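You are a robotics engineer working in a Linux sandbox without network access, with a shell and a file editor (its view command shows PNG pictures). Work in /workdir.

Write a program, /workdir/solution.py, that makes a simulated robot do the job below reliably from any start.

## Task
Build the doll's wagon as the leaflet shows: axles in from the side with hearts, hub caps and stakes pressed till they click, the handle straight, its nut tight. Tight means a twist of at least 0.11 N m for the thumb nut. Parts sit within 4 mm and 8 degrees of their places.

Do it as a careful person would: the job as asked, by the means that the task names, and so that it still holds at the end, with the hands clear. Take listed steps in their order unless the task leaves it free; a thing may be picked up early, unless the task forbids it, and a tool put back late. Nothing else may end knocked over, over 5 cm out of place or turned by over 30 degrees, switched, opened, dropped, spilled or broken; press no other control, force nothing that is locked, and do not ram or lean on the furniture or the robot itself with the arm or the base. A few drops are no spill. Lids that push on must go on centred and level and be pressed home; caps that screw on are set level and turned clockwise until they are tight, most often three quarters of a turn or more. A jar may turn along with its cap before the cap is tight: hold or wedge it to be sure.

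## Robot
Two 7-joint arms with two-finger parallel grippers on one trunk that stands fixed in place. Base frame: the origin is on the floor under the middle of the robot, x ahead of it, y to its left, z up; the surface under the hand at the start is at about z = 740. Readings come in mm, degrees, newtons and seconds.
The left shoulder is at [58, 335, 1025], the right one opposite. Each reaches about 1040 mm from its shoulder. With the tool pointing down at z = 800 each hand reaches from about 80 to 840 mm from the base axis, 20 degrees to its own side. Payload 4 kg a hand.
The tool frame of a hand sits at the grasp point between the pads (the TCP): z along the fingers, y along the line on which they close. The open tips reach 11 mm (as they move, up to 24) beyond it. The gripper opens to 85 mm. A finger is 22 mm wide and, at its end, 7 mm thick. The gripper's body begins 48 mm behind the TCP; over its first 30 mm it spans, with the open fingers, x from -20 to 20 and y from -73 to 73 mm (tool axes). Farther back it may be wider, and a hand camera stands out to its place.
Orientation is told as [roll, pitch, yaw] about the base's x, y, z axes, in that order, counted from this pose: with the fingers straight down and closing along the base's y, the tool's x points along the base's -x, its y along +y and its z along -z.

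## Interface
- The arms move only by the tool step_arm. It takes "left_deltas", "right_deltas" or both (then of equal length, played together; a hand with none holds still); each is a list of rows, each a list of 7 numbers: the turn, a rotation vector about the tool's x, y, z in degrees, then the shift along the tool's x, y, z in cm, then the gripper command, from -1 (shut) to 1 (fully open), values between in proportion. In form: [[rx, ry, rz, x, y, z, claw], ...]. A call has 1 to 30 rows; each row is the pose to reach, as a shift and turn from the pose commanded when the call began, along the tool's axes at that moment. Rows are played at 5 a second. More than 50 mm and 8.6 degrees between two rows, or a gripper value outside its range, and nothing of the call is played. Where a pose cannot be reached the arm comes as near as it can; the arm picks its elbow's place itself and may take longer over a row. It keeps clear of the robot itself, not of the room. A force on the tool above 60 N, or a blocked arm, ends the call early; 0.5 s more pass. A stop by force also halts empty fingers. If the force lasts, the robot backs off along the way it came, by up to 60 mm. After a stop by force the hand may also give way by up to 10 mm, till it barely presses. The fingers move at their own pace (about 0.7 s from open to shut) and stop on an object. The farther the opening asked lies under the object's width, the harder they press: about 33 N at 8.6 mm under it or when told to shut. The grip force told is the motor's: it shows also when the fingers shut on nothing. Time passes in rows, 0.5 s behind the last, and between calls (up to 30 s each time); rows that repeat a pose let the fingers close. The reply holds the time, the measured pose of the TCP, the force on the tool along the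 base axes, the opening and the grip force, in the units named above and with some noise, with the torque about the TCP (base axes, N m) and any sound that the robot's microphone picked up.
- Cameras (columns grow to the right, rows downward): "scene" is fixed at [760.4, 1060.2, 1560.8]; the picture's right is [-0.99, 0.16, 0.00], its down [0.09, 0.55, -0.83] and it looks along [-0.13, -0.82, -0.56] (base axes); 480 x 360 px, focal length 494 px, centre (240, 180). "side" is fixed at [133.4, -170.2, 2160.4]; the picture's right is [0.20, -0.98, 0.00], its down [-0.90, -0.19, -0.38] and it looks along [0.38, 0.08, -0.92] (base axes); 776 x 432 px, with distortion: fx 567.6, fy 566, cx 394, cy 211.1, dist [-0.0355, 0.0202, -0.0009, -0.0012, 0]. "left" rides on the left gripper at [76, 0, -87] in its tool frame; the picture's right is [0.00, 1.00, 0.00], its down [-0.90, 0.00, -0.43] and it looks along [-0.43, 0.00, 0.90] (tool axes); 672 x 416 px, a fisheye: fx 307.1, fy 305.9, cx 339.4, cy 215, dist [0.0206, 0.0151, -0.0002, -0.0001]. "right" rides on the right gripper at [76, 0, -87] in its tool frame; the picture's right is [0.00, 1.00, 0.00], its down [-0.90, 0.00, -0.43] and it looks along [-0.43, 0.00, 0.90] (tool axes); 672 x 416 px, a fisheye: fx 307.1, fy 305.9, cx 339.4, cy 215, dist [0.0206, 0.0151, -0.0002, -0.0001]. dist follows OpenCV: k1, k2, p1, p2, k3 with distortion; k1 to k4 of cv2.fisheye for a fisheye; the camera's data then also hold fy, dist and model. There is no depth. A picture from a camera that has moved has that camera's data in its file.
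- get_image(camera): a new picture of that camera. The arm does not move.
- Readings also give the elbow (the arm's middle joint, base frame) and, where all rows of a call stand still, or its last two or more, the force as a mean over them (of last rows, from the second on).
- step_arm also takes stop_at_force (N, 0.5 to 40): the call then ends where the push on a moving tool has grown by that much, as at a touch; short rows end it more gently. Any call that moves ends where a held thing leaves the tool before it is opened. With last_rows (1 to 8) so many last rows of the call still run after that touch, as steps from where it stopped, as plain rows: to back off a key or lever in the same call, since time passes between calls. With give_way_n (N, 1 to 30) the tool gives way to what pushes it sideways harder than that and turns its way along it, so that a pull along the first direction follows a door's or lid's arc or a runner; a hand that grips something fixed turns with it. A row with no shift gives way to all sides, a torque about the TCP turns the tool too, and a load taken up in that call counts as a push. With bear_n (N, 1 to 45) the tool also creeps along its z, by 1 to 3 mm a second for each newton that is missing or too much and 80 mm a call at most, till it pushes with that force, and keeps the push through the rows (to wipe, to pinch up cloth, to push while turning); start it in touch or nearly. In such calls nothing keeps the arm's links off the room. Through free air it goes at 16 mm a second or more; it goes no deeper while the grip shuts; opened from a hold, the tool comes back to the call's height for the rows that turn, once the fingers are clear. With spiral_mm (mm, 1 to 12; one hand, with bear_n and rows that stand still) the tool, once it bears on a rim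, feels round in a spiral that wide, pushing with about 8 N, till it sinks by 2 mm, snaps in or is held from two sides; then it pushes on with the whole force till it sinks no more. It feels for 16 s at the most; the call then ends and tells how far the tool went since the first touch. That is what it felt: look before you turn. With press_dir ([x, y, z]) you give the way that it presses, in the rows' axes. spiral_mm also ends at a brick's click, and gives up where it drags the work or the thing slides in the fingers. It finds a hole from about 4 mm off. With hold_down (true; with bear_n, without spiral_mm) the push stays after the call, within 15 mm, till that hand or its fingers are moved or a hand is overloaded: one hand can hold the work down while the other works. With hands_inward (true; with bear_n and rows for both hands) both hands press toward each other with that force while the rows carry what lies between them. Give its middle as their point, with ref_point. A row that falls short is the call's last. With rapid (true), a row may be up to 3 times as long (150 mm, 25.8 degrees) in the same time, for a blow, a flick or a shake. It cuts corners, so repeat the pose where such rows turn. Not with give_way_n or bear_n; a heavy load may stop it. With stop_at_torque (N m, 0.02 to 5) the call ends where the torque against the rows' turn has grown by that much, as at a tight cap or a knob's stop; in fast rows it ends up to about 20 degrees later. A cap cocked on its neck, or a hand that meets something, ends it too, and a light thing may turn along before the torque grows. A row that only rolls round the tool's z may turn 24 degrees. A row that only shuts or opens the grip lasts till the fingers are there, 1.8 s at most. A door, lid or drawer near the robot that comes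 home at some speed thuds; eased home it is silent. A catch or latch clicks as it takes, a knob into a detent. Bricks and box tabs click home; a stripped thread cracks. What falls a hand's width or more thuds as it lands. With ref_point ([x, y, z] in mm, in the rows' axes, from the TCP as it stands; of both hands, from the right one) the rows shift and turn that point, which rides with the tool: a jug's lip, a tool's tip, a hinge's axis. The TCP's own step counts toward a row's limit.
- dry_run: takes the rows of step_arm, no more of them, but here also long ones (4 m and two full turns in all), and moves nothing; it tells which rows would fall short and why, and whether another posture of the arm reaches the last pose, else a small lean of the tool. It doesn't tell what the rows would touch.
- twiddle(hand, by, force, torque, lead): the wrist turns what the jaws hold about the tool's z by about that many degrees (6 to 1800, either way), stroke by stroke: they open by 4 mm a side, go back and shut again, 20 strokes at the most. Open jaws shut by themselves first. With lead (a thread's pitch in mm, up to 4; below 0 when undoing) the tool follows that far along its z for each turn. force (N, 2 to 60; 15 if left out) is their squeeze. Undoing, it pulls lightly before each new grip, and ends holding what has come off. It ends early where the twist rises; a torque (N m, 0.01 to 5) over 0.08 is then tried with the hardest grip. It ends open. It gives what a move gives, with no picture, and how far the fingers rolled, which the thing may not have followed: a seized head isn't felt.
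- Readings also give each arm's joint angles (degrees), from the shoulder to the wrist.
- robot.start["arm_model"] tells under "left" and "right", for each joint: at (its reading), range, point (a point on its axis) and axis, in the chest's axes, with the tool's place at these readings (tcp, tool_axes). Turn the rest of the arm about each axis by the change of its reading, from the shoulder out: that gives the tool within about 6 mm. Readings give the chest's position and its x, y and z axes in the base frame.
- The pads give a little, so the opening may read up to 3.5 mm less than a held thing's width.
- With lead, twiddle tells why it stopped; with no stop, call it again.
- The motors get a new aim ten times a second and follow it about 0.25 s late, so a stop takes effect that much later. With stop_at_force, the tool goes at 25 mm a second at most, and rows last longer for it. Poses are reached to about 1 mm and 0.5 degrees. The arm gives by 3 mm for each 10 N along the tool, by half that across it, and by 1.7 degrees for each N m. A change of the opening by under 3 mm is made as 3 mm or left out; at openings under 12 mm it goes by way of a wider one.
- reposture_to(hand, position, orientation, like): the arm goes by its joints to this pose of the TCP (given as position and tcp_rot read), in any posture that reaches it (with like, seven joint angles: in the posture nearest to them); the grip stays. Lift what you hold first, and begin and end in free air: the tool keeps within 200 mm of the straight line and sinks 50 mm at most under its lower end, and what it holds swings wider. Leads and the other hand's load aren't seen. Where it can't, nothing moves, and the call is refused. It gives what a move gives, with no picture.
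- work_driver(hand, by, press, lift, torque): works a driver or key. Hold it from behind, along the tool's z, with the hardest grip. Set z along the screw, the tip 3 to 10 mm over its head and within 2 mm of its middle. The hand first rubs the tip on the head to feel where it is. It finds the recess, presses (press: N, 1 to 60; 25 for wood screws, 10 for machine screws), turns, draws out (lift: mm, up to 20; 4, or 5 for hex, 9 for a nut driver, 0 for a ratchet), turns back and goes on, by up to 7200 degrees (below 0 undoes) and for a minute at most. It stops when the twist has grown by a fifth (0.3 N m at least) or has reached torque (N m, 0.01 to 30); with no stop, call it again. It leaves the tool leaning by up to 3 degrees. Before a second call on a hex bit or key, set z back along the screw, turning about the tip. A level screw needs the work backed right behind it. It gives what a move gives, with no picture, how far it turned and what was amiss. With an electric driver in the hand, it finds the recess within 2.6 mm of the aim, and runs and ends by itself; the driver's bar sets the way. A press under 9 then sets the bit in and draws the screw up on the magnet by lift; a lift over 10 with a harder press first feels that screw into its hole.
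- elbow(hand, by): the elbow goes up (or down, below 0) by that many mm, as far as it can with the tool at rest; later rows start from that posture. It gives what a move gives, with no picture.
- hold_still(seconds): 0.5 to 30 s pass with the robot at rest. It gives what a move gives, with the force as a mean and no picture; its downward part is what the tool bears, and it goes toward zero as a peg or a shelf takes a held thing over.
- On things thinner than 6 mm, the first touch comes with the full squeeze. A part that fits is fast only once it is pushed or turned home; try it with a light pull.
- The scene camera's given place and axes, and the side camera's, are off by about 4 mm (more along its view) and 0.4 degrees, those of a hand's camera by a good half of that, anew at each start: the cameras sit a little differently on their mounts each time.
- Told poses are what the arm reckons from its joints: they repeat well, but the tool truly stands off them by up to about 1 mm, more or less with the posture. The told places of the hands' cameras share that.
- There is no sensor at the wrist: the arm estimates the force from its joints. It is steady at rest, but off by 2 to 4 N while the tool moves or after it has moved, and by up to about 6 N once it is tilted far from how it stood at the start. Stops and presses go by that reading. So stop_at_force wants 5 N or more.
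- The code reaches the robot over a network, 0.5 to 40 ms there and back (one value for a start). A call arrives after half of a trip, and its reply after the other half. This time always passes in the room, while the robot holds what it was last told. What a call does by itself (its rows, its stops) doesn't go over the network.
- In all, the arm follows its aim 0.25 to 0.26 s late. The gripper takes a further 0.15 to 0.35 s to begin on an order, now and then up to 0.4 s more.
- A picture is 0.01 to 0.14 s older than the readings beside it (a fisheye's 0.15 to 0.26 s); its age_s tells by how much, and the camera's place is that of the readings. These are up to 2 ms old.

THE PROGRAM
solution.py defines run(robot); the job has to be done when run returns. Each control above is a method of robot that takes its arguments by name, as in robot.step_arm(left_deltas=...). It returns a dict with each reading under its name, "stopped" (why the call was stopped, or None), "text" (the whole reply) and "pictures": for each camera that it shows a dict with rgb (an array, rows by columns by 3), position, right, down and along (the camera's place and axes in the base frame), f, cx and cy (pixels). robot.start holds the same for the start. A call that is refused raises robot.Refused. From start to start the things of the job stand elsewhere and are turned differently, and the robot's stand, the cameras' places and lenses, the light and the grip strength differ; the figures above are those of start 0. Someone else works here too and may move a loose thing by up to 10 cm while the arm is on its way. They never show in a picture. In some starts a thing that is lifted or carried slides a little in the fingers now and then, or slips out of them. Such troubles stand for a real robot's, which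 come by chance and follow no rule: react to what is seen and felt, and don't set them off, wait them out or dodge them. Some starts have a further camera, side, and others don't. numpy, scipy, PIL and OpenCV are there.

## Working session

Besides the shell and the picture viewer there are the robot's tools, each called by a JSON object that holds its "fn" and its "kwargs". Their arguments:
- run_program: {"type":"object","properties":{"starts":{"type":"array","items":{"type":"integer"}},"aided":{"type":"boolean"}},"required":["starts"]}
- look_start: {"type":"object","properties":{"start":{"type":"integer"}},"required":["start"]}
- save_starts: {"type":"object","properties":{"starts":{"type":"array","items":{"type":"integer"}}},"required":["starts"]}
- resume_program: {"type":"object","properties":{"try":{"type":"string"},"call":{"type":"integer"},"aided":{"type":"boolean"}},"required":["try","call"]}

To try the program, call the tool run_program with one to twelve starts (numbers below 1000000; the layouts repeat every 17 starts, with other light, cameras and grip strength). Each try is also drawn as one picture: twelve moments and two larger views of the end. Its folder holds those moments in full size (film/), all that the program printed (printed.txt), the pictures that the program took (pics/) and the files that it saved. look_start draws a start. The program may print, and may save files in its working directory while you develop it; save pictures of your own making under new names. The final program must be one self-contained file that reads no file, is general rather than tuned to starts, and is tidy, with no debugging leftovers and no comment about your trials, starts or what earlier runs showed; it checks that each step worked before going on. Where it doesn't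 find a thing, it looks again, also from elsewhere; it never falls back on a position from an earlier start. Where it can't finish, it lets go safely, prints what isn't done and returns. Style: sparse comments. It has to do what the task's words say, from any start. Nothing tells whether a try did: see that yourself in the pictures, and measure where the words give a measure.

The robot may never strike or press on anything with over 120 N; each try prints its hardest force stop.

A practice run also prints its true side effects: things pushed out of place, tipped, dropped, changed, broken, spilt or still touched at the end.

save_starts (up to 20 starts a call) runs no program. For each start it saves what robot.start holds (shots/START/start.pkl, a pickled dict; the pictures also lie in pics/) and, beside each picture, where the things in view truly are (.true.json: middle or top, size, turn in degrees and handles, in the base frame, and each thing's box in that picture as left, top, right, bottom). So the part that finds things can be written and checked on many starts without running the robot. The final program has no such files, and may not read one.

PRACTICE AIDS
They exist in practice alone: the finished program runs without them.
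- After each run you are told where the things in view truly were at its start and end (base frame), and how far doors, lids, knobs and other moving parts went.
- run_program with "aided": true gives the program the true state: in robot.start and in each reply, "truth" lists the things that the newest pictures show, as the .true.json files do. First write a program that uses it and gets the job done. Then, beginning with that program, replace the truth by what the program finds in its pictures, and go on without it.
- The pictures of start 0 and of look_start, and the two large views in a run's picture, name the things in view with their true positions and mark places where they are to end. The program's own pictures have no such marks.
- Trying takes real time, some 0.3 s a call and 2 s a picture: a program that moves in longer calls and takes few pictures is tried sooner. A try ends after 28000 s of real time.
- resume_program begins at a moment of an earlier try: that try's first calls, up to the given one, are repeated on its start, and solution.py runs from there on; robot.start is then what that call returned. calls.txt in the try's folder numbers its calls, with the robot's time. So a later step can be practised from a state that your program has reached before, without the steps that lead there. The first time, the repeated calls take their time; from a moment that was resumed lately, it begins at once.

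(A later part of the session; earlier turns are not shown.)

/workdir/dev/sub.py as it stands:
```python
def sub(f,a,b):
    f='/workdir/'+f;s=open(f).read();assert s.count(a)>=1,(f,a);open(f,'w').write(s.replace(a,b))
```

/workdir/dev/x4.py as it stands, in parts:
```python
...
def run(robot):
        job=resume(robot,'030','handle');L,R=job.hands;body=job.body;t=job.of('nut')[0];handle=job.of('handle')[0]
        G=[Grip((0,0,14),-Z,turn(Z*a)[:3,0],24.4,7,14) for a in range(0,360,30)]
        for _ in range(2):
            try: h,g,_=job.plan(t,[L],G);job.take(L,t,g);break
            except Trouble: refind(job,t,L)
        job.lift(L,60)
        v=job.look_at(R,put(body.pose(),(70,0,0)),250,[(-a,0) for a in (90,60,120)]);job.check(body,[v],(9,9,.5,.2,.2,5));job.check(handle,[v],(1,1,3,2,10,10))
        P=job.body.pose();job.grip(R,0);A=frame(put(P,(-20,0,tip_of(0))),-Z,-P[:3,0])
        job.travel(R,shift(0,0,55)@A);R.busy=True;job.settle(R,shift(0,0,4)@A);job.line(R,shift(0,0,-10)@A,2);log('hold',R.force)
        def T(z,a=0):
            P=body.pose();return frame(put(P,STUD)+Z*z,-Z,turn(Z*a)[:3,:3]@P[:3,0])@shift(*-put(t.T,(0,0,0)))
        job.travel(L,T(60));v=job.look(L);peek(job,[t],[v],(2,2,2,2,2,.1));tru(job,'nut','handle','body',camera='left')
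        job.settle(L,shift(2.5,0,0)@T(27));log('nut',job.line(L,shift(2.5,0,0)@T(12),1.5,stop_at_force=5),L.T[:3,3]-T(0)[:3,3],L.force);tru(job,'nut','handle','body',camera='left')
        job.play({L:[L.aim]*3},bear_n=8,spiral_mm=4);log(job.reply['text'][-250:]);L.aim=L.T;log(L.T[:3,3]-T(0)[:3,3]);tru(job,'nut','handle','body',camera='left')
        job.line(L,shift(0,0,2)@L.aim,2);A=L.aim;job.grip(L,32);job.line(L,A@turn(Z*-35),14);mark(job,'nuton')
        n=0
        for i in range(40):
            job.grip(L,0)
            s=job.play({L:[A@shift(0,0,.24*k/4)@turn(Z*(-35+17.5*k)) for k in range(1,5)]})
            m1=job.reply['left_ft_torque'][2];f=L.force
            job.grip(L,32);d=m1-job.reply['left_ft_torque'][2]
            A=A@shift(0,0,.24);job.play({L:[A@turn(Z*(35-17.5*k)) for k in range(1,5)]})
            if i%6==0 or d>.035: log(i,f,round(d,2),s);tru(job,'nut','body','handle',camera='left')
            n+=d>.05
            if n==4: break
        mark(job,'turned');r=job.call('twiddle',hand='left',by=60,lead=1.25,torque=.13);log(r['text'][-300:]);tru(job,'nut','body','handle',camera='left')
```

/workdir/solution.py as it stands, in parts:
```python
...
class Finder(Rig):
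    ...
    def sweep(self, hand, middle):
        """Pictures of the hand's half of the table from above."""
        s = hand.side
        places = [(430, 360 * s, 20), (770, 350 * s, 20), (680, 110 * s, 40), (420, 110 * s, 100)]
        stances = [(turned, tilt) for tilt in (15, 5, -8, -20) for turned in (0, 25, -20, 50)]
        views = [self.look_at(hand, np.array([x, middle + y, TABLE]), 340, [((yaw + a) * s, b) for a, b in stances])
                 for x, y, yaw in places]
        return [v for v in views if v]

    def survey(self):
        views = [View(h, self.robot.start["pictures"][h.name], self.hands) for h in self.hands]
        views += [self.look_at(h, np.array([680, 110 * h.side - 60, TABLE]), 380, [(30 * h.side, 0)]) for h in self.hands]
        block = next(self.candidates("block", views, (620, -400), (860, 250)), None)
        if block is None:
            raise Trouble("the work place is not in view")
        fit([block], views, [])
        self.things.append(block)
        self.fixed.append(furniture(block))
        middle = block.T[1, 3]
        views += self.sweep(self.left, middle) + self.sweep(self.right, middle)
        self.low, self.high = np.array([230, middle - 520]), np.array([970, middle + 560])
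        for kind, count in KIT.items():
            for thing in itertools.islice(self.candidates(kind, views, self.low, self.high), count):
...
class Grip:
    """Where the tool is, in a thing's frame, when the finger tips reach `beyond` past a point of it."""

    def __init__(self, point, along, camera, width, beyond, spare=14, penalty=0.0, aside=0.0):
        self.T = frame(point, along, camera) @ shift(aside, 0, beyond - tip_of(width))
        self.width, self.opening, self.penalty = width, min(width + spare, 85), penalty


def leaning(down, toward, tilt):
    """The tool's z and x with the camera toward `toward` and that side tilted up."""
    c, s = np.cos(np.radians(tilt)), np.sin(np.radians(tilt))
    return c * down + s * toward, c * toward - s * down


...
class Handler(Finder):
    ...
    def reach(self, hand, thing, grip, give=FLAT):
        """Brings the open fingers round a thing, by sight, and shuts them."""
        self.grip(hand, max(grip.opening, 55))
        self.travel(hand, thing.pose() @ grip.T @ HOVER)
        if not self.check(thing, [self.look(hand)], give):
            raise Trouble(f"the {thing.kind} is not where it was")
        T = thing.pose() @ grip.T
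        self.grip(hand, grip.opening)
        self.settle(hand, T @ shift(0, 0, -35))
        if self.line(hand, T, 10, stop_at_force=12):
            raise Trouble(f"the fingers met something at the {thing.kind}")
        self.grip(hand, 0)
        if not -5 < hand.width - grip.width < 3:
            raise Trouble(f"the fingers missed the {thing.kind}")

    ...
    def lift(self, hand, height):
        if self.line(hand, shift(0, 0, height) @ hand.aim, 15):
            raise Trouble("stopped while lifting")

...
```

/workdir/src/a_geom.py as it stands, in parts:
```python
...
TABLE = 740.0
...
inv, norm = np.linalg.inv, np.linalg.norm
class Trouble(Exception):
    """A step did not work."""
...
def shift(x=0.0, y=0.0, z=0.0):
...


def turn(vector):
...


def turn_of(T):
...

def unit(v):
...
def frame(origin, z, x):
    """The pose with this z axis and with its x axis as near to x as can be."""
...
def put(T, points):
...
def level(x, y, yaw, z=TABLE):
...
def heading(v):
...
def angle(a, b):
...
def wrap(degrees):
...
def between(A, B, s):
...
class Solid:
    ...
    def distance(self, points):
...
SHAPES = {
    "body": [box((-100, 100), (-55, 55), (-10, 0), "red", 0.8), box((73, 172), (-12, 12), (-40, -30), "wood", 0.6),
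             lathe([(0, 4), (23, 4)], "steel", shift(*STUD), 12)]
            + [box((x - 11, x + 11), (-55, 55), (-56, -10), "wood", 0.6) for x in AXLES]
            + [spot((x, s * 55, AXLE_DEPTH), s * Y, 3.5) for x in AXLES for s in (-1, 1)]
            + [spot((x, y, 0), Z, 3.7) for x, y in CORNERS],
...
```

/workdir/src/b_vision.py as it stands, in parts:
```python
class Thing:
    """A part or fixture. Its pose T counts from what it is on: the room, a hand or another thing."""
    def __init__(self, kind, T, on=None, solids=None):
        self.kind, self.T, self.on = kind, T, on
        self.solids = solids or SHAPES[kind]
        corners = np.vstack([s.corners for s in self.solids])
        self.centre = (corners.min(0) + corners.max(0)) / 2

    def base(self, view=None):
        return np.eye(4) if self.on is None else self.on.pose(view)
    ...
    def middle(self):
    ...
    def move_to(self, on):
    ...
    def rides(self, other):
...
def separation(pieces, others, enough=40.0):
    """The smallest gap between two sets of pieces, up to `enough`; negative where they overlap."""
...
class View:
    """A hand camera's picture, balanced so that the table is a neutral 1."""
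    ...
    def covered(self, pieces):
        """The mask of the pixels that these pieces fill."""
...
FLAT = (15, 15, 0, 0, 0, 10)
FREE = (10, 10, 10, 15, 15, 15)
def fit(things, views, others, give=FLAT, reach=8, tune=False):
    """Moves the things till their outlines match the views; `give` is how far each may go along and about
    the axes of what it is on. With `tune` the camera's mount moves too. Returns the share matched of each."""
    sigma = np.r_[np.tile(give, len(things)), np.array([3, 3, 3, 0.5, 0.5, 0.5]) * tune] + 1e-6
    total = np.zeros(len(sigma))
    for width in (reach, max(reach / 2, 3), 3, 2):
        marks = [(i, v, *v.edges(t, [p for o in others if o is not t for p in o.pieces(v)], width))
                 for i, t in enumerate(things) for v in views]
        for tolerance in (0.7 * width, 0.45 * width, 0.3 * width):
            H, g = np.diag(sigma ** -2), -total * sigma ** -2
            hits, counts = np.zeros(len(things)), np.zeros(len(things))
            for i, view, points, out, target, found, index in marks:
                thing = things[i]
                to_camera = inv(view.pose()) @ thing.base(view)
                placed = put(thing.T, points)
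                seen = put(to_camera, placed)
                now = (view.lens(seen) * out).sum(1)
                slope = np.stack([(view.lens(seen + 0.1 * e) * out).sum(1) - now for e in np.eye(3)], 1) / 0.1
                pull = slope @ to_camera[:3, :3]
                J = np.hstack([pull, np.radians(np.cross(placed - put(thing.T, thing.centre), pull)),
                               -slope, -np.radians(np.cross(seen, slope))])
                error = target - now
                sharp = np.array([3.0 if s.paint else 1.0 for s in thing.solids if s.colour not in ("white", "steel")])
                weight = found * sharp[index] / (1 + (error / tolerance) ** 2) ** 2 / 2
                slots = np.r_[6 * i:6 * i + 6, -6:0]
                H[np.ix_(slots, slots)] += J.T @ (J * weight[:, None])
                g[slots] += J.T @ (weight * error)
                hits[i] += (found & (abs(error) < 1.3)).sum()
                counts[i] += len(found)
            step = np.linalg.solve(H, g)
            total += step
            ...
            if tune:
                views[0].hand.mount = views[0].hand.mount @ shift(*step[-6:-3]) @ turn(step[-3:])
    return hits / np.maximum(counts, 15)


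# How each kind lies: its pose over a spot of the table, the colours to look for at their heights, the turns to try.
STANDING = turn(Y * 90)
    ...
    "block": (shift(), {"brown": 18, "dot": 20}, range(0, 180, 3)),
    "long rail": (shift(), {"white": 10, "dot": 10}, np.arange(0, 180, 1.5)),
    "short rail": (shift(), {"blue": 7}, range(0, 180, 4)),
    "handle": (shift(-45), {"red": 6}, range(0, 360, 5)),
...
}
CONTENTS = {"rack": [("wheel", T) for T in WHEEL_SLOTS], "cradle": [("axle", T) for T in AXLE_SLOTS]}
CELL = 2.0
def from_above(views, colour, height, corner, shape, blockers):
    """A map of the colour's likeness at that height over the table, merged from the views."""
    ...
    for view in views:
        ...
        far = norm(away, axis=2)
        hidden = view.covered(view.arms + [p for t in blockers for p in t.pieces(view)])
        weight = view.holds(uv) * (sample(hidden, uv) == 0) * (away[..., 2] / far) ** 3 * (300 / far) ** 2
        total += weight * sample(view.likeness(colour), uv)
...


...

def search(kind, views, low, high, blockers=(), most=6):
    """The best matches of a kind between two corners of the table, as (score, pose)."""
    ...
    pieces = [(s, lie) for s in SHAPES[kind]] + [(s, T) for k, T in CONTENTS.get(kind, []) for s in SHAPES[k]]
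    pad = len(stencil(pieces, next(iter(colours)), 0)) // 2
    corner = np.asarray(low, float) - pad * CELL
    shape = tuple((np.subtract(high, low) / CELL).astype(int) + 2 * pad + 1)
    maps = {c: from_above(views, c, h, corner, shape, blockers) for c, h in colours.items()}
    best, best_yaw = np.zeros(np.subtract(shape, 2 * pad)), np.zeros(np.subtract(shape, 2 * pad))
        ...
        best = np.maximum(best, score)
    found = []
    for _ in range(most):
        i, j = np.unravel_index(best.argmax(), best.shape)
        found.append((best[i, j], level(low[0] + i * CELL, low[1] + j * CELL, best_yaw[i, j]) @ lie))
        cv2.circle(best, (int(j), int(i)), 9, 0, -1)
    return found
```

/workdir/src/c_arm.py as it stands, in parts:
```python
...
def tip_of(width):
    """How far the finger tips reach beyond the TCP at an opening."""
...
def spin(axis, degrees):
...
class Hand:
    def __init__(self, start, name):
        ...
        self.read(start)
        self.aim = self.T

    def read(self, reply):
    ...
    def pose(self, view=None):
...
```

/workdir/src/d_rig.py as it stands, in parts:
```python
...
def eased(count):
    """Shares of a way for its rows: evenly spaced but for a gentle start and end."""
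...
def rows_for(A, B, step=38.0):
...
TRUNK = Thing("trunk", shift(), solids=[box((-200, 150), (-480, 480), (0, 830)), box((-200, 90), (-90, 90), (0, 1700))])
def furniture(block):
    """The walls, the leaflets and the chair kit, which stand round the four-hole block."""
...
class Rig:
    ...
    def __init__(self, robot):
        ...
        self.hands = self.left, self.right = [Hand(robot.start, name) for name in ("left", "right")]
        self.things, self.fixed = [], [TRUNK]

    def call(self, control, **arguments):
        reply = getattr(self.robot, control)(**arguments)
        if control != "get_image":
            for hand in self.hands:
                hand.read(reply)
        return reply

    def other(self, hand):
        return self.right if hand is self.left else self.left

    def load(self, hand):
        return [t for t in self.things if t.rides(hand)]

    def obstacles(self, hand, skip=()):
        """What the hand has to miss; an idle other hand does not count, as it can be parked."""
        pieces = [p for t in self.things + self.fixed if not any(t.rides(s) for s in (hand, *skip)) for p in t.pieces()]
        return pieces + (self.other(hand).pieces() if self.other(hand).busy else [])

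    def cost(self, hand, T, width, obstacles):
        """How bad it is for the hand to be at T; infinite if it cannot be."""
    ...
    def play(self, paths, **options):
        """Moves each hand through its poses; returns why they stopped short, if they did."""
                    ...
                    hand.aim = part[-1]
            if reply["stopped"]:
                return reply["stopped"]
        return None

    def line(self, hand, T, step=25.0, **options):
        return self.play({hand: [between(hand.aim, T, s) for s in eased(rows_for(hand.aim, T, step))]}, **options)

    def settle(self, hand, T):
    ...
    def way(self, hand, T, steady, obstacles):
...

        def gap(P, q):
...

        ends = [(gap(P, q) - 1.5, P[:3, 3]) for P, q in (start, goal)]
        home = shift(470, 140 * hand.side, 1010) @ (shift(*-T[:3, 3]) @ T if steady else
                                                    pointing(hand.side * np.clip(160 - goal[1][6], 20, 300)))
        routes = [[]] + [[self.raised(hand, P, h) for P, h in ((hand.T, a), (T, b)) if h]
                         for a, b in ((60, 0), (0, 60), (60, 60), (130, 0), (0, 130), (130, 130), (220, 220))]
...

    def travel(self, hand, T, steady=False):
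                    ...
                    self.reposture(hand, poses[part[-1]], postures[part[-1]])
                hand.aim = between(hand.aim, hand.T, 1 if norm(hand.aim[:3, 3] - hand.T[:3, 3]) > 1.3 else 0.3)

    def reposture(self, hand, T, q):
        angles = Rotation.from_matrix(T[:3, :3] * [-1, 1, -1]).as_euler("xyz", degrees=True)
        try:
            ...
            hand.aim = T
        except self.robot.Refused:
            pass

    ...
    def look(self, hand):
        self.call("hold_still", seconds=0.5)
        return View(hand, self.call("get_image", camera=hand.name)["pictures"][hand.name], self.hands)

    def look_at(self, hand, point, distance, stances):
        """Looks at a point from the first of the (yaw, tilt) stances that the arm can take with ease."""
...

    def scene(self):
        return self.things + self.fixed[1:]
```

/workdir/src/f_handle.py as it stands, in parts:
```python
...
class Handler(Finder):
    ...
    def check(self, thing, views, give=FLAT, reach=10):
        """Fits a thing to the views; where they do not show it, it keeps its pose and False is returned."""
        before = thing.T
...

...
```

```bash
cd /workdir && cp -r src src_proto && python3 - <<'E'
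exec(open('dev/sub.py').read())
f='src/b_vision.py'
sub(f,'''        self.centre = (corners.min(0) + corners.max(0)) / 2
''','''        self.centre = (corners.min(0) + corners.max(0)) / 2
        self.lost = self.propped = False
''')
sub(f,'''With `tune` the camera's mount moves too. Returns the share matched of each."""''','''With `tune` the camera's mount moves too. Returns the outline points
    that matched and those in view."""''')
sub(f,'''            hits, counts = np.zeros(len(things)), np.zeros(len(things))
''','''            hits = count = 0
''')
sub(f,'''                hits[i] += (found & (abs(error) < 1.3)).sum()
                counts[i] += len(found)
''','''                hits += sharp[index] @ (found & (abs(error) < 1.3))
                count += sharp[index].sum()
''')
sub(f,"    return hits / np.maximum(counts, 15)\n","    return hits, count\n")
s=open(f).read()
a=s.index("# How each kind lies");b=s.index("CONTENTS = ")
s=s[:a]+'''STANDING, OVER = turn(Y * 90), turn(X * 180)
WHEEL_SLOTS = [shift(x, y, 34) @ STANDING for x in (-28, 28) for y in (-40, 40)]
AXLE_SLOTS = [shift(86.5, y, 21) @ STANDING for y in (-22, 22)]
DECK = 69.7

# The ways each kind lies: its pose over a spot of the table, its colours with their heights, the turns to try.
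LIES = {
    "body": [(OVER, {"red": 10, "wood": 50}, range(0, 360, 4)),
             (shift(0, 0, DECK), {"red": DECK, "wood": 40}, range(0, 360, 4))],
    "rack": [(shift(), {"brown": 16, "black": 52}, range(0, 180, 4))],
    "cradle": [(shift(), {"brown": 12, "pale": 23}, range(0, 360, 3))],
    "block": [(shift(), {"brown": 18, "dot": 20}, range(0, 180, 3))],
    "long rail": [(shift(), {"white": 10, "dot": 10}, np.arange(0, 180, 1.5))],
    "short rail": [(shift(), {"blue": 7}, range(0, 180, 4))],
    "handle": [(shift(-45), {"red": 6}, range(0, 360, 5))],
    "nut": [(shift(), {"brass": 9}, [0]), (shift(-7, 0, 12) @ STANDING, {"brass": 16}, range(0, 180, 20))],
    "cap": [(OVER, {"blue": 8}, [0]), (shift(6.5, 0, 8.8) @ STANDING, {"blue": 11}, range(0, 360, 30)),
            (shift(0, 0, 13), {"blue": 8}, [0])],
    "stake": [(shift(23.8, 0, 10.8) @ turn(Y * 82), {"wood": 9}, range(0, 360, 12))],
    "wheel": [(shift(0, 0, 7), {"yellow": 14, "black": 12}, [0]),
              (shift(0, 0, 34) @ STANDING, {"black": 52}, range(0, 180, 10))],
    "axle": [(shift(81.5, 0, 2.9) @ turn(Y * 92.3), {"pale": 8}, range(0, 360, 2)),
             (shift(81.5, 0, 21) @ STANDING, {"pale": 23}, range(0, 360, 2))],
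}
'''+s[b:]
a=s.index("def search(");b=s.index("    pad = len(stencil")
s=s[:a]+'''def search(pieces, colours, yaws, views, low, high, blockers, floor):
    """The best matches of pieces that lie on a floor between two corners, as (score, level pose)."""
'''+s[b:]
s=s.replace("from_above(views, c, h, corner","from_above(views, c, floor + h, corner")
s=s.replace('''    found = []
    for _ in range(most):
        i, j = np.unravel_index(best.argmax(), best.shape)
        found.append((best[i, j], level(low[0] + i * CELL, low[1] + j * CELL, best_yaw[i, j]) @ lie))
        cv2.circle(best, (int(j), int(i)), 9, 0, -1)
    return found
''','''    for _ in range(25):
        i, j = np.unravel_index(best.argmax(), best.shape)
        yield best[i, j], level(low[0] + i * CELL, low[1] + j * CELL, best_yaw[i, j], TABLE + floor)
        cv2.circle(best, (int(j), int(i)), 9, 0, -1)
''')
open(f,'w').write(s)

f='src/c_arm.py'
sub(f,"        self.aim = self.T\n","        self.aim = self.free = self.T\n")

f='src/d_rig.py'
sub(f,'''        self.things, self.fixed = [], [TRUNK]

    def call(self, control, **arguments):
        reply = getattr(self.robot, control)(**arguments)
        if control != "get_image":
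            for hand in self.hands:
                hand.read(reply)
        return reply
''','''        self.things, self.fixed, self.clicks = [], [TRUNK], 0

    def call(self, control, **arguments):
        try:
            reply = getattr(self.robot, control)(**arguments)
        except self.robot.Refused as refusal:
            raise Trouble(f"a move was refused: {refusal}") from None
        if control != "get_image":
            for hand in self.hands:
                hand.read(reply)
            self.clicks += str(reply.get("heard")).count("snap")
        return reply
''')
sub(f,'''    def obstacles(self, hand, skip=()):
        """What the hand has to miss; an idle other hand does not count, as it can be parked."""
        pieces = [p for t in self.things + self.fixed if not any(t.rides(s) for s in (hand, *skip)) for p in t.pieces()]
        return pieces + (self.other(hand).pieces() if self.other(hand).busy else [])
''','''    def scene(self):
        return [t for t in self.things if not t.lost] + self.fixed[1:]

    def lose(self, hand):
        for thing in self.load(hand):
            if thing.on is hand or thing.on.kind == "axle":
                thing.move_to(None)
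                thing.lost = True

    def obstacles(self, hand, skip=()):
        """What the hand has to miss; an idle other hand does not count, as it can be parked."""
        pieces = [p for t in self.scene() + [TRUNK] if not any(t.rides(s) for s in (hand, *skip)) for p in t.pieces()]
        return pieces + (self.other(hand).pieces() if self.other(hand).busy else [])
''')
sub(f,'''            if reply["stopped"]:
                return reply["stopped"]
        return None

    def line(self, hand, T, step=25.0, **options):
        return self.play({hand: [between(hand.aim, T, s) for s in eased(rows_for(hand.aim, T, step))]}, **options)
''','''            for hand in self.hands:
                gone = "left the tool" in (reply["stopped"] or "") and hand in parts
                if self.load(hand) and hand.claw == -1 and (gone or hand.width < 1.5):
                    self.lose(hand)
                    raise Trouble(f"something slipped from the {hand.name} hand")
            if reply["stopped"]:
                return reply["stopped"]
        return None

    def lines(self, goals, step, **options):
        shares = eased(max(rows_for(hand.aim, T, step) for hand, T in goals.items()))
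        return self.play({hand: [between(hand.aim, T, s) for s in shares] for hand, T in goals.items()}, **options)

    def line(self, hand, T, step=25.0, **options):
        return self.lines({hand: T}, step, **options)
''')
sub(f,'''        ends = [(gap(P, q) - 1.5, P[:3, 3]) for P, q in (start, goal)]
''','''        ends = [(gap(P, q) - 1.5, P[:3, 3]) for P, q in (start, goal)]
        if ends[1][0] < -3:
            return None
''')
sub(f,'''else 0.3)

    def reposture''','''else 0.3)
                hand.free = hand.aim

    def reposture''')
sub(f,"        except self.robot.Refused:\n            pass","        except Trouble:\n            pass")
sub(f,'''
    def scene(self):
        return self.things + self.fixed[1:]
''','')
E
cat > src/e_find.py <<'E'


# ---------------------------------------------------------------- finding the parts

KIT = {"body": 1, "rack": 1, "cradle": 1, "long rail": 2, "short rail": 2, "handle": 1, "nut": 1, "cap": 2, "stake": 4}
FLATS = ("long rail", "short rail", "handle")
TALL = ("body", "wheel", "axle", "rack", "cradle", "block", "room")


class Finder(Rig):
    """Keeps track of where the things are."""

    def of(self, *kinds):
        return [t for t in self.things if t.kind in kinds]

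    def match(self, thing, views, give=FLAT, reach=8):
        """Fits a thing to the views; returns the share of its outline that matched and a score for the match."""
        hits, count = fit([thing], views, self.scene(), give, reach)
        return hits / max(count, 15), 1.7 * hits - 0.7 * count

    def check(self, thing, views, give=FLAT, reach=10, least=0.5):
        """Fits a thing to the views; where they do not show it, it keeps its pose and False is returned."""
        before = thing.T
        if self.match(thing, views, give, reach)[0] < least:
            thing.T = before
            return False
        return True

    def candidates(self, thing, lie, views, low, high, floor=0.0):
        """Poses in which the views seem to show the thing, where no other thing is known to be, the best first."""
        T, colours, yaws = lie
        pieces = [(s, T @ inv(thing.pose()) @ P) for t in {thing, *self.load(thing)} for s, P in t.pieces()]
        pieces += [(s, P) for kind, P in CONTENTS.get(thing.kind, []) for s in SHAPES[kind]]
        known = [t for t in self.scene() if not t.rides(thing)]
        rivals = [p for t in known if t.kind == thing.kind or t.kind in TALL or thing.kind != "stake" for p in t.pieces()]
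        hiding = [t for t in known if t.kind in TALL and t.kind not in {"wheel": ["rack"], "axle": ["cradle"]}.get(thing.kind, [])]
        for score, P in search(pieces, colours, yaws, views, low, high, [] if floor else hiding, floor):
            centres = put(P @ T, [s.centre for s in thing.solids])
            if score > 0.3 and all(s.distance(put(inv(R), centres)).min() > 1 for s, R in rivals if s.colour != "brown"
                                   or thing.kind not in ("wheel", "axle")):
                rivals += [(s, P @ T) for s in thing.solids]
                yield P @ T

    def rest(self, thing, views):
        """Fits a loose thing as it lies on the table or, if that cannot be, propped up on something."""
        result = self.match(thing, views)
        others = [p for t in self.scene() if not t.rides(thing) and t.kind not in CONTENTS for p in t.pieces()]
        sunk = separation(thing.pieces(), others, 0) < -2 and thing.kind not in FLATS
        thing.propped = False
        if len(views) > 1 and (sunk or result[0] < 0.6) and thing.kind not in CONTENTS:
            flat = thing.T
            freed = max(self.match(thing, views, FREE, reach) for reach in (14, 6))
            thing.propped = sunk or freed[0] > result[0] + 0.2
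            result, thing.T = (freed, thing.T) if thing.propped else (result, flat)
        return result

    def recognise(self, thing, views, spot, radius):
        """Gives a loose thing the pose near a spot that suits the views best; False if none does."""
        low, high = spot[:2] - radius, spot[:2] + radius
        high_up = self.body.T[2, 3] > TABLE + 50 and thing is not self.body
        poses = [thing.T] + [T for lie in LIES[thing.kind] for floor in ((0, DECK) if high_up else (0,))
                             for T in itertools.islice(self.candidates(thing, lie, views, low, high, floor), 3)]
        best = -np.inf, thing.T, thing.propped
        for thing.T in poses[thing.lost:]:
            share, score = self.rest(thing, views)
            if share > 0.5 and score > best[0]:
                best = score, thing.T, thing.propped
        _, thing.T, thing.propped = best
        return best[0] > 0

    def watch(self, spot, count=2, distance=260):
        """Pictures of a spot from above, from different sides."""
        views = []
        for hand in sorted((h for h in self.hands if not h.busy), key=lambda h: norm(h.shoulder - spot)):
            outward = heading(spot - hand.shoulder)
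            for yaw in (60, 150, 0, 240, 300)[:5 * (len(views) < count)]:
                stances = [(outward + hand.side * (yaw + a), tilt) for tilt in (10, -10, 30, -25) for a in (0, 20, -20)]
                views += filter(None, [self.look_at(hand, spot, distance, stances)])
                if len(views) == count:
                    break
        return views

    def sweep(self, hand, offset=0):
        """Pictures of the hand's half of the table from above."""
        s = hand.side
        places = [(430, 360 * s, 20), (770, 350 * s, 20), (680, 110 * s, 40), (420, 110 * s, 100)]
        stances = [(turned, tilt) for tilt in (15, 5, -8, -20) for turned in (0, 25, -20, 50)]
        views = [self.look_at(hand, np.array([x - offset, self.middle + y + offset * s, TABLE]), 340,
                              [((yaw + offset + a) * s, b) for a, b in stances]) for x, y, yaw in places]
        return [v for v in views if v]

    def hints(self, thing):
        """Spots where a thing may be: where it was last, then whatever looks like it on the table."""
        yield np.r_[thing.middle()[:2], TABLE + 10]
        for offset in (0, 70):
            views = self.sweep(self.left, offset) + self.sweep(self.right, offset)
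            for lie in LIES[thing.kind]:
                for T in list(itertools.islice(self.candidates(thing, lie, views, self.low, self.high), 2)):
                    yield put(T, thing.centre)

    def locate(self, thing):
        thing.lost = True
        for spot in self.hints(thing):
            if self.recognise(thing, self.watch(spot), spot, 170):
                there = thing.middle()
                if norm((there - spot)[:2]) < 60 or self.recognise(thing, self.watch(there), there, 40):
                    thing.lost = False
                    return
        raise Trouble(f"the {thing.kind} is nowhere to be seen")

    def find_block(self):
        views = [View(h, self.robot.start["pictures"][h.name], self.hands) for h in self.hands]
        block = Thing("block", shift())
        for x, y, yaw in ((680, 110, 30), (720, 50, 60), (640, 180, 0)):
            views += filter(None, [self.look_at(h, np.array([x, y * h.side - 60, TABLE]), 380, [(yaw * h.side, 0)])
                                   for h in self.hands])
            for block.T in self.candidates(block, LIES["block"][0], views, (620, -400), (860, 250)):
                if self.match(block, views[2:])[0] > 0.3:
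                    return block, views
        raise Trouble("the work place is not in view")

    def survey(self):
        """Finds all things and, from them, how the cameras sit on the hands."""
        self.things, self.fixed = [], [TRUNK]
        block, views = self.find_block()
        self.things.append(block)
        self.fixed.append(furniture(block))
        self.middle = block.T[1, 3]
        self.low, self.high = np.array([200, self.middle - 520]), np.array([980, self.middle + 560])
        for offset in (0, 70):
            views += self.sweep(self.left, offset) + self.sweep(self.right, offset)
            for kind, count in KIT.items():
                found = self.candidates(Thing(kind, shift()), LIES[kind][0], views, self.low, self.high)
                for T in itertools.islice(found, count - len(self.of(kind))):
                    self.things += [Thing(kind, T)] + [Thing(k, T @ P) for k, P in CONTENTS.get(kind, [])]
            missing = [kind for kind, count in KIT.items() if len(self.of(kind)) < count]
            if not missing:
                break
        else:
            raise Trouble(f"not found: {', '.join(missing)}")
        self.body = self.of("body")[0]
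        marks = self.of("body", "block", "cap", *FLATS)
        for hand in (self.right, self.left):
            s = hand.side
            for yaw, tilt in ((110, -15), (190, 30), (260, -10)):
                stances = [(s * (yaw + a), tilt * b) for b in (1, 0.5, 0) for a in (0, -25, 25)]
                views += filter(None, [self.look_at(hand, self.body.middle() + (-30, 30 * s, 0), 230, stances)])
            fit(marks, [v for v in views[2:] if v.hand is hand], self.scene(), (9, 9, 0, 0, 0, 5), tune=True)
        for thing in self.things:
            near = sorted(views[2:], key=lambda v: norm(v.pose()[:2, 3] - thing.middle()[:2]))[:6]
            if thing.kind in (*FLATS, "stake"):
                self.recognise(thing, near, thing.middle(), 30)
            else:
                self.match(thing, near)
E
```

```text
(no output)
```

```bash
cd /workdir && python3 - <<'E'
exec(open('dev/sub.py').read())
f='src/e_find.py'
s=open(f).read()
a=s.index("    def candidates(");b=s.index("    def recognise(")
s=s[:a]+'''    def candidates(self, thing, lie, views, low, high, floor=0.0):
        """Poses in which the views seem to show the thing, where no other thing is known to be, the best first."""
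        T, colours, yaws = lie
        pieces = [(s, T @ inv(thing.pose()) @ P) for t in {thing, *self.load(thing)} for s, P in t.pieces()]
        pieces += [(s, P) for kind, P in CONTENTS.get(thing.kind, []) for s in SHAPES[kind]]
        known = [t for t in self.scene() if not t.rides(thing)]
        rivals = [p for t in known if {t.kind, thing.kind} not in CROSSING for p in t.pieces()]
        for score, P in search(pieces, colours, yaws, views, low, high, known, floor):
            centres = put(P @ T, [s.centre for s in thing.solids])
            if score > 0.3 and all(s.distance(put(inv(R), centres)).min() > 1 for s, R in rivals):
                rivals += [(s, P @ T) for s in thing.solids]
                yield P @ T

    def rest(self, thing, views):
        """Fits a loose thing as it lies on the table or, if that cannot be, propped up on something."""
        result, flat = self.match(thing, views), thing.T
        others = [p for t in self.scene() if not t.rides(thing) and t.kind not in CONTENTS for p in t.pieces()]
        sunk = thing.kind not in FLATS and separation(thing.pieces(), others, 0) < -2
        thing.propped = False
        if len(views) > 1 and (sunk or result[0] < 0.6):
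            freed = [self.match(thing, views, FREE, reach) for reach in (14, 6)][-1]
            thing.propped = sunk or freed[0] > result[0] + 0.2
            result, thing.T = (freed, thing.T) if thing.propped else (result, flat)
        return result

'''+s[b:]
a=s.index("    def watch(");b=s.index("    def sweep(")
s=s[:a]+'''    def watch(self, spot, count=2, distance=260):
        """Pictures of a spot from above, from different sides."""
        views, idle = [], sorted((h for h in self.hands if not h.busy), key=lambda h: norm(h.shoulder - spot))
        for hand, yaw in itertools.product(idle, (60, 150, 300, 240, 20)):
            if len(views) < count:
                stances = [(heading(spot - hand.shoulder) + hand.side * (yaw + a), tilt)
                           for tilt in (10, -10, 30, -25) for a in (0, 20, -20)]
                views += filter(None, [self.look_at(hand, spot, distance, stances)])
        return views

'''+s[b:]
s=s.replace('''TALL = ("body", "wheel", "axle", "rack", "cradle", "block", "room")
''','''CROSSING = [{"wheel", "axle"}] + [{"stake", kind} for kind in FLATS]
''')
open(f,'w').write(s)
f='src/b_vision.py'
sub(f,'''        hidden = view.covered(view.arms + [p for t in blockers for p in t.pieces(view)])
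''','''        hidden = view.covered(view.arms + [(s, T) for t in blockers for s, T in t.pieces(view)
                                           if put(T, s.corners)[:, 2].max() > TABLE + height + 3])
''')
E
cat > src/f_handle.py <<'E'


# ---------------------------------------------------------------- handling

HOVER = shift(0, 0, -65)
TILTS = (0, 15, -15, 25, -30, 35, 45, 53, 60)
SQUARE, ASKEW = (0, 180), (30, -30, 150, 210, 50, -50, 130, 230)
LEVEL = (140, 180, 180)

# How each kind may be held: the point, the width there, how far under it the tips go, the turns of the closing
# line from its y axis and, if the hold will do to fit it, the least, best and most angle from its z to the tool's.
HOLDS = {
    "wheel": [((0, 0, -6), 56, 9, [0], (40, 90, 95))],
    "axle": [((0, 0, z), 6, 10, [0], (57, 65, 73)) for z in (-90, -110, -125)],
    "cap": [((0, 0, -6.5), 17.6, 5.2, [0], (33, 45, 55))],
    "stake": [((0, 0, -15), 17, 6, [0], None), ((0, 0, -34), 9.8, 4.6, [0], (36, 45, 55)),
              ((0, 0, -24), 48, 4.5, (90, 270), None)],
    "long rail": [((x, 0, 5), 22, 3.3, SQUARE, LEVEL) for x in (0, 25, -25)]
                 + [((x, 0, 5), 22, 3.3, SQUARE + ASKEW, None) for x in (0, 55, -55)],
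    "short rail": [((0, 0, 5), 22, 3.3, SQUARE, LEVEL)] + [((x, 0, 5), 22, 3.3, SQUARE + ASKEW, None) for x in (0, 35, -35)],
    "handle": [((x, 0, 4.5), 22, 2.8, SQUARE + ASKEW, None) for x in (50, 20)]
              + [((2, 0, 4.5), 22, 2.8, SQUARE, LEVEL), ((94, 0, 4.5), 48, 2.8, SQUARE, None)],
    "nut": [((0, 0, 7), 24.2, 5, [0], None), ((0, 0, 7), 24.2, 0, [0], (177, 180, 180))],
}
FITTERS = {"wheel": ["left"], "axle": ["left"], "cap": ["left"], "handle": ["left"], "nut": ["right"]}


class Grip:
    """Where the tool is, in a thing's frame, when the finger tips reach `beyond` past a point of it."""

    def __init__(self, point, along, camera, width, beyond, spare=14, aside=0.0):
        self.T = self.held = frame(point, along, camera) @ shift(aside, 0, beyond - tip_of(width))
        self.width, self.opening, self.twin, self.penalty = width, min(width + spare, 85), np.eye(4), 0.0


def leaning(down, toward, tilt):
    """The tool's z and x with the camera toward `toward` and that side tilted up."""
    c, s = np.cos(np.radians(tilt)), np.sin(np.radians(tilt))
    return c * down + s * toward, c * toward - s * down


def pinch(pose, point, width, depth, skew, tilt, spare):
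    """A grip with a level closing line whose lowest corner is `depth` under the point."""
    c, s = np.cos(np.radians(tilt)), abs(np.sin(np.radians(tilt)))
    aside = np.clip(11 - depth * s, 0, 11) * min(1, abs(tilt) / 30)
    toward = spin(Z, skew) @ unit(np.cross(Z, pose[:3, 1]))
    along, camera = leaning(-Z, toward, tilt) @ pose[:3, :3]
    return Grip(point, along, camera, width, (depth - (11 - aside) * s) / c, spare, aside * np.sign(tilt))


def twins(kind, T):
    """The poses that a thing cannot be told from T in; a round thing's have their y axis level."""
    if kind in FLATS:
        return [T] if kind == "handle" else [T, T @ turn(Z * 180)]
    poses = [T] + {"wheel": [T @ OVER], "nut": [T @ shift(0, 0, 14) @ OVER]}.get(kind, [])
    if abs(T[2, 2]) > 0.9:
        return [frame(P[:3, 3], P[:3, 2], spin(Z, a)[0]) for P in poses for a in range(0, 360, 15)]
    return [frame(P[:3, 3], P[:3, 2], s * Z) for P in poses for s in (1, -1)]


def grips(kind, T, fitting):
    """The grips on a thing that lies at T; with `fitting`, only those that will do to fit it."""
    for pose in twins(kind, T)[:1 if kind in FLATS else None]:
        holds = [hold for hold in HOLDS[kind] if hold[-1] or not fitting]
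        for rank, (point, width, depth, skews, slants) in enumerate(holds):
            depth = min(depth, put(pose, point)[2] - TABLE - 1.4)
            for skew, tilt, tight in itertools.product(skews, TILTS, (False, True)):
                askew = skew in ASKEW
                spare = (7 if tight else 14) + (8 if width > 50 else 0) + (abs(wrap(2 * skew)) / 2.7 if askew else 0)
                if depth < 0 or fitting and askew:
                    continue
                grip = pinch(pose, point, width, depth, skew, tilt, spare)
                grip.twin, grip.penalty = inv(T) @ pose, 0.2 * rank + 0.6 * tight + 1.5 * askew
                slant = angle(grip.T[:3, 2], Z)
                if askew:
                    grip.held = pinch(pose, point, width, depth, 180 * round(skew / 180), tilt, spare).T
                if not fitting or slants[0] <= slant <= slants[2] and grip.T[2, 0] > -0.01:
                    grip.penalty += abs(slant - slants[1]) / 40 if fitting else abs(tilt) / 60
                    yield grip


class Handler(Finder):
    """Takes things, puts them down and keeps the work place clear."""

    def __init__(self, robot):
        super().__init__(robot)
        self.zones, self.daring, self.dice = {}, 0.0, np.random.default_rng(1)

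    def loose(self, *kinds):
        return [t for t in self.of(*kinds) if t.on is None and not t.lost]

    def fitters(self, kind):
        return [h for h in self.hands if h.name in FITTERS.get(kind, [h.name])]

    def stance(self, hand, T, opening, obstacles, bound=np.inf):
        """The cost of coming to T along the tool and leaving so."""
        cost = self.cost(hand, T, opening, obstacles)
        return cost + self.cost(hand, T @ HOVER, opening, obstacles) if cost < bound else np.inf

    def takes(self, thing, hands, options, where=None, more=()):
        """The (cost, hand, grip) by which a thing can be taken where it is, or at `where`."""
        start = thing.pose() if where is None else where
        own = [(s, start @ inv(thing.pose()) @ P) for t in self.load(thing) for s, P in t.pieces()]
        around = {hand: self.obstacles(hand, [thing]) + own + list(more) for hand in hands}
        for grip in sorted(options, key=lambda g: g.penalty):
            for hand in hands:
                cost = grip.penalty + self.stance(hand, start @ grip.twin @ grip.T, grip.opening, around[hand])
                if cost < np.inf:
                    yield cost + self.daring * self.dice.random(), hand, grip

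    def plan(self, thing, takes, goals):
        """The best (cost, hand, grip, goal) to bring a thing to one of the goals, or None."""
        best, known = (np.inf,), {}
        around = {hand: self.obstacles(hand, [thing]) for hand in self.hands}
        for cost, hand, grip in sorted(takes, key=lambda take: take[0]):
            for goal in goals if cost < best[0] else ():
                T = goal @ grip.held
                key = hand, grip.opening, *np.round(T[:3] * [20, 20, 20, 1]).ravel()
                if key not in known:
                    known[key] = self.stance(hand, T, grip.opening, around[hand], best[0] - cost)
                    known[key] += self.daring * self.dice.random()
                if cost + known[key] < best[0]:
                    best = cost + known[key], hand, grip, goal
        return best if best[0] < np.inf else None

    def reach(self, hand, thing, grip, give=FLAT):
        """Brings the open fingers round a thing, by sight, and shuts them."""
        self.grip(hand, max(grip.opening, 55))
        self.travel(hand, thing.pose() @ grip.T @ HOVER)
        view, before = self.look(hand), thing.middle()
        if not self.check(thing, [view], give, least=0.55) or norm(thing.middle() - before) > 7:
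            thing.lost = thing.on is None
            raise Trouble(f"the {thing.kind} is not where it was")
        T = thing.pose() @ grip.T
        self.grip(hand, grip.opening)
        self.settle(hand, T @ shift(0, 0, -35))
        if self.line(hand, T, 10, stop_at_force=12) and norm(hand.T[:3, 3] - T[:3, 3]) > 3:
            thing.lost = thing.on is None
            raise Trouble(f"the fingers met something at the {thing.kind}")
        self.grip(hand, 0)
        if not -4.5 < hand.width - grip.width < (3 if grip.held is grip.T else 20):
            self.grip(hand, grip.opening)
            thing.lost = thing.on is None
            raise Trouble(f"the fingers missed the {thing.kind}")

    def take(self, hand, thing, grip, height=60):
        for rider in self.load(thing):
            rider.T = inv(grip.twin) @ rider.T if rider.on is thing else rider.T
        thing.T = thing.T @ grip.twin
        self.reach(hand, thing, grip)
        error = inv(hand.T) @ thing.pose() @ grip.T
        thing.on, thing.propped = hand, False
        thing.T = shift(error[0, 3], 0, error[2, 3]) @ turn(Y * turn_of(error)[1]) @ inv(grip.held)
        hand.opening = grip.opening
        self.lift(hand, height)

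    def lift(self, hand, height):
        if height and self.line(hand, shift(0, 0, height) @ hand.aim, 15):
            raise Trouble("stopped while lifting")
        hand.free = hand.aim if height else hand.free

    def let_go(self, hand, back=HOVER):
        self.grip(hand, hand.opening)
        self.line(hand, hand.aim @ back)
        hand.busy, hand.free = False, hand.aim

    def set_down(self, hand, thing, goal):
        T = goal @ inv(thing.T)
        self.travel(hand, shift(0, 0, 45) @ T, steady=thing is self.body or len(self.load(thing)) > 1)
        self.line(hand, shift(0, 0, 8) @ T, 10, stop_at_force=12)
        self.line(hand, shift(0, 0, -1) @ T, 4, stop_at_force=8)
        thing.on, thing.T = None, goal
        self.let_go(hand)
        self.grip(hand, max(hand.opening, 55))
        thing.lost = not self.check(thing, [self.look(hand)], least=0.55)
        if thing.lost:
            self.locate(thing)

    def spots(self, thing, movers):
        """Poses on the table, outside the work zones, where a thing has room; the best first."""
        cell, corner = 4.0, np.array([100, self.middle - 700])
        free = np.ones((250, 350), np.uint8)
        for solid, T in self.obstacles(self.left, [thing, self.right]) + sum(self.zones.values(), []):
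            if solid.colour not in ("finger", "arm"):
                outline = cv2.convexHull(((put(T, solid.corners)[:, :2] - corner) / cell).astype(np.int32)[:, ::-1].copy())
                cv2.fillConvexPoly(free, outline, 0)
        room = cv2.distanceTransform(free, cv2.DIST_L2, 5) * cell
        grid = np.array(list(itertools.product(range(290, 760, 20), self.middle + np.arange(-480, 500, 20))))
        spans = [np.min([abs(norm(grid - h.shoulder[:2], axis=1) - 480) for h in hands], 0)
                 for hands in (movers, self.fitters(thing.kind))]
        far = sum(np.maximum(span - 130, 0) / 100 + 9 * (span > 250) for span in spans)
        far = far + norm(grid - thing.middle()[:2], axis=1) / 600
        options = []
        for rank, (lie, _, yaws) in enumerate(LIES[thing.kind][:2 if thing.kind == "cap" else 1]):
            for yaw in range(0, 360, 30) if len(yaws) > 1 else [0]:
                skin = put(turn(Z * yaw) @ lie, np.vstack([s.skin for s in thing.solids]))[::3, :2]
                gap = room[tuple(((grid[:, None] + skin - corner) / cell).astype(int).T)].min(0)
                score = far + 12 / np.minimum(gap + 0.1, 45) + 9 * (gap < 16) + 0.3 * self.dice.random(len(grid))
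                options += [(score[i] + 0.1 * rank, level(*grid[i], yaw) @ lie) for i in np.argsort(score)[:12] if score[i] < 9]
        return [T for _, T in sorted(options, key=lambda option: option[0])]

    def place_for(self, thing, takes):
        """The plan to put a thing where it is out of the way and easy to take for fitting, or None."""
        zones = sum(self.zones.values(), [])
        spots = self.spots(thing, {hand for _, hand, _ in takes}) if takes else []
        for limit in (1.0, 3.0, None):
            for spot in spots:
                later = self.takes(thing, self.fitters(thing.kind), grips(thing.kind, spot, True), spot, zones)
                if limit is None or any(cost < limit + self.daring for cost, _, _ in later):
                    choice = self.plan(thing, takes, twins(thing.kind, spot))
                    if choice and (limit is None or choice[0] < min(take[0] for take in takes) + 2 * limit):
                        return choice
        return None

    def move_aside(self, thing):
        """Moves a thing to a better place or, where it is hemmed in, one of its neighbours."""
        near = {t: separation(t.pieces(), thing.pieces(), 70) for t in self.loose(*HOLDS) if t is not thing}
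        neighbours = sorted((t for t in near if near[t] < 70 and t.kind not in ("wheel", "axle")), key=near.get)
        for mover in self.burden(thing) + [thing] + neighbours:
            if mover is thing or not self.burden(mover):
                takes = list(self.takes(mover, self.hands, grips(mover.kind, mover.pose(), False)))
                choice = self.place_for(mover, takes)
                if choice:
                    _, hand, grip, goal = choice
                    self.take(hand, mover, grip)
                    return self.set_down(hand, mover, goal)
        raise Trouble(f"the {thing.kind} cannot be taken")

    def burden(self, thing):
        """The things that lean on a flat one."""
        return [t for t in self.loose(*HOLDS) if thing.kind in FLATS and t.propped and t is not thing
                and separation(t.pieces(), thing.pieces(), 4) < 4]

    def clear(self, zone):
        for _ in range(20):
            inside = [t for t in self.loose("stake", "cap", "nut", *FLATS) if separation(t.pieces(), zone, 0) < 0]
            if not inside:
                return
            self.move_aside(min(inside, key=lambda t: t.kind in FLATS))
        raise Trouble("the work place cannot be cleared")

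    def fetch(self, kind, goals):
        """Takes a thing of a kind so that it can be brought to one of the goals; returns hand, thing and goal."""
        for _ in range(5):
            things = sorted(self.loose(kind), key=lambda t: (t.propped, len(self.burden(t))))
            plans = {t: self.plan(t, self.takes(t, self.fitters(kind), grips(kind, t.pose(), True)), goals)
                     for t in things if kind == "axle" or not t.propped and not self.burden(t)}
            if any(plans.values()):
                thing = min(filter(plans.get, plans), key=lambda t: plans[t][0])
                _, hand, grip, goal = plans[thing]
                self.take(hand, thing, grip)
                return hand, thing, goal
            if things:
                self.move_aside(things[self.dice.integers(len(things)) if self.daring else 0])
        raise Trouble(f"no {kind} can be brought to its place")

    def drop_off(self, hand, thing):
        """Puts down what a hand still holds: at a free place if it can, else straight down."""
        grip = Grip((0, 0, 0), Z, X, 0, 0, hand.opening)
        grip.held = inv(thing.T)
        choice = thing is not self.body and len(self.load(thing)) == 1 and self.place_for(thing, [(0, hand, grip)])
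        if choice and not self.daring > 2:
            return self.set_down(hand, thing, choice[3])
        self.line(hand, shift(0, 0, TABLE + 25 - hand.T[2, 3]) @ hand.aim, 8, stop_at_force=8)
        self.lose(hand)
        self.let_go(hand)

    def tidy_up(self):
        """Frees both hands after a step that went wrong, and finds what has got lost."""
        for hand in self.hands:
            if not self.load(hand) and hand.claw == -1 and hand.width > 1.5:
                self.grip(hand, min(hand.width + 14, 85))
            if norm(hand.T[:3, 3] - hand.free[:3, 3]) > 5 and not self.body.rides(hand):
                self.line(hand, hand.free, 12)
            hand.busy = False
        for thing in self.things:
            if thing.on in self.hands:
                self.drop_off(thing.on, thing)
        for thing in sorted((t for t in self.things if t.lost), key=lambda t: t is not self.body):
            self.locate(thing)
E
```

```text
(no output)
```

```bash
cd /workdir && for r in $(grep -l "seat" runs/0[123]*/log.txt | cut -d/ -f2); do ./lg $r "\] (seat|press|wheel on|insert|thread|rail|home|push|hold)" 170; done | head -50; grep -h "heard" runs/0[123]*/log.txt | grep -o "'heard': '[^']*'" | sort | uniq -c;  grep -h "left the tool" runs/0[123]*/log.txt | cut -c1-300 | head -3
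```

```text
[400 661s] seat None [ -0.1 -11.5 -0.1]
[411 679s] press 8 [ 0.8 -2.3 0.3] [-0.2 2.1 0.2] [-0.7 10.3 3.6] [ 0.6 -12.2 0.5] None
[412 681s] press 10 [ 1.1 -2.4 0.3] [-0.2 2.2 0.2] [-1.7 12.3 4.4] [ -0.4 -15.7 2.9] None
[413 682s] press 12 [ 1.3 -2.7 0.2] [-0.2 2.3 0.2] [-2.2 15.1 5.3] [ 0.4 -19.8 3. ] None
[414 684s] press 14 [ 1.6 -2.6 0.2] [-0.4 2.6 0.2] [-2.4 18.1 6. ] [ 0.5 -21.1 3.5] None
[415 685s] press 16 [ 1.7 -3.1 0.4] [-0.5 3. 0.4] [-2.9 20.2 6.9] [ 0.2 -24.5 3.9] snap
[445 735s] seat None [ 0.8 -10.5 -0.7]
[456 754s] press 8 [ 1.4 -1.1 -0.3] [-0.1 0.7 0.6] [-0.7 9.6 2.6] [ -1.3 -11.3 1. ] None
[457 756s] press 10 [ 1.5 -1.2 -0.3] [0.2 0.7 0.6] [-1.3 12.2 3.6] [ -1.6 -13.8 1.4] None
[458 757s] press 12 [ 1.5 -1.3 -0.3] [-0. 0.8 0.7] [-1.8 14.7 4.4] [ -0.9 -16.6 1.2] None
[459 758s] press 14 [ 2.6 -1.7 -0.3] [-0.1 0.8 0.7] [-2.9 17.5 5.2] [ -1.2 -18.9 1.8] None
[460 760s] press 16 [ 3. -2.6 -0.1] [0.2 1. 0.7] [-2.8 19.1 5. ] [ -1.6 -21.1 2.2] snap
[555 923s] seat stopped in row 12 (right hand): FORCE
[585 968s] seat None [-0.1 -0.6 -7.7] None
[648 1067s] seat None [-0.1 -0.5 -7.5] None
[702 1150s] seat None [ 0.3 0.2 -7.1] None
[726 1194s] press 7 [np.float64(-7.60853332415445), np.float64(-6.284647395780439)] [array([-0.4, -0.2, 1.3]), array([ 0.5, -0.8, 1.8])] None
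[727 1195s] press 8 [np.float64(-8.208533324154473), np.float64(-7.1846473957804164)] [array([-0.2, -0.4, 1.4]), array([-0.2, -0.3, 2.3])] None
[728 1196s] press 9 [np.float64(-8.308533324154496), np.float64(-7.584647395780507)] [array([-0.4, -0.5, 2.8]), array([-0.4, -0.4, 4.1])] None
[730 1198s] press 10 [np.float64(-8.508533324154541), np.float64(-7.584647395780507)] [array([-0.5, -0.3, 4.8]), array([-0.5, -0.4, 5.9])] None
[731 1199s] press 11 [np.float64(-8.508533324154541), np.float64(-7.6846473957804164)] [array([-0.6, -0.4, 4.7]), array([-0.5, -0.2, 8.2])] None
[732 1200s] press 12 [np.float64(-8.508533324154541), np.float64(-7.784647395780439)] [array([-0.8, -0.1, 6.3]), array([-0.5, -0.4, 10.1])] None
[734 1202s] press 13 [np.float64(-8.708533324154473), np.float64(-7.884647395780462)] [array([-0.8, 0. , 7.7]), array([-0.3, -0.5, 9.5])] None
[735 1203s] press 14 [np.float64(-8.808533324154496), np.float64(-7.984647395780485)] [array([-1.3, 0.3, 8.9]), array([-0.1, -0.4, 11.4])] None
[736 1204s] press 15 [np.float64(-8.908533324154519), np.float64(-8.084647395780507)] [array([-1.2, 0.1, 10.1]), array([-0.2, 0. , 12.7])] None
[738 1206s] press 16 [np.float64(-9.008533324154541), np.float64(-9.584647395780507)] [array([-1.5, 0.3, 11.4]), array([-0.6, 0.4, 13. ])] snap
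[754 1230s] press 7 [np.float64(-6.950055657377106), np.float64(-7.361466813262155)] [array([-0.9, 1.7, -0.3]), array([ 0.7, -0.8, 1.2])] None
[755 1231s] press 8 [np.float64(-7.850055657377084), np.float64(-7.761466813262132)] [array([-1. , 1.9, -0.3]), array([ 0.3, -0.2, 2.7])] None
[756 1232s] press 9 [np.float64(-8.05005565737713), np.float64(-7.861466813262155)] [array([-1. , 2. , 1.2]), array([ 0.5, -0.4, 3.8])] None
[758 1234s] press 10 [np.float64(-8.250055657377061), np.float64(-8.161466813262109)] [array([-1.1, 2.1, 3.1]), array([-0.2, -0.3, 5.3])] None
[759 1235s] press 11 [np.float64(-8.350055657377084), np.float64(-8.361466813262155)] [array([-1.1, 2.2, 4.5]), array([ 0. , -0.7, 7.5])] None
[760 1236s] press 12 [np.float64(-8.350055657377084), np.float64(-8.361466813262155)] [array([-1. , 2.2, 4.5]), array([-0.2, -0.4, 9. ])] None
[762 1238s] press 13 [np.float64(-8.450055657377106), np.float64(-8.561466813262086)] [array([-0.8, 2.4, 5.7]), array([-0.4, 0.6, 10.2])] None
[763 1239s] press 14 [np.float64(-8.450055657377106), np.float64(-8.561466813262086)] [array([-1.2, 2.2, 7.2]), array([ 0.1, 0.5, 10. ])] None
[764 1240s] press 15 [np.float64(-8.55005565737713), np.float64(-8.661466813262109)] [array([-1.6, 2.2, 8.5]), array([ 0. , 0.6, 11.4])] None
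[766 1242s] press 16 [np.float64(-8.650055657377038), np.float64(-8.661466813262109)] [array([-1.5, 2. , 9.7]), array([-0.4, 0.6, 12.6])] None
      8 'heard': 'snap'
      1 'heard': 'thud'
      1 'heard': 'thud, thud'
[442 702s]     step_ r 6 [ 438.3 -255.3  860.9] w 0.0 F [ 0.6  0.7 -1.3] q [  10   25   -1  114    0   41 -101]  {'stopped in row 6 (left hand)': 'the held thing left the tool; the commanded pose is now the measured one'} stopped in row 6 (left hand): the held thing left the tool; the commanded pose
[867 1407s]     step_ r 20 [561.3 -79.6 903.9] w 0.0 F [ 0.4 -1.1 -0.1] q [29 40  5 74 -3 65 23]  {'heard': 'thud', 'stopped in row 13 (right hand)': 'the held thing left the tool; the commanded pose is now the measured one'} stopped in row 13 (right hand): the held thing left the tool; the commande
<run_path>.Trouble: stopped on the way: stopped in row 13 (right hand): the held thing left the tool; the commanded pose is now the measured one
```

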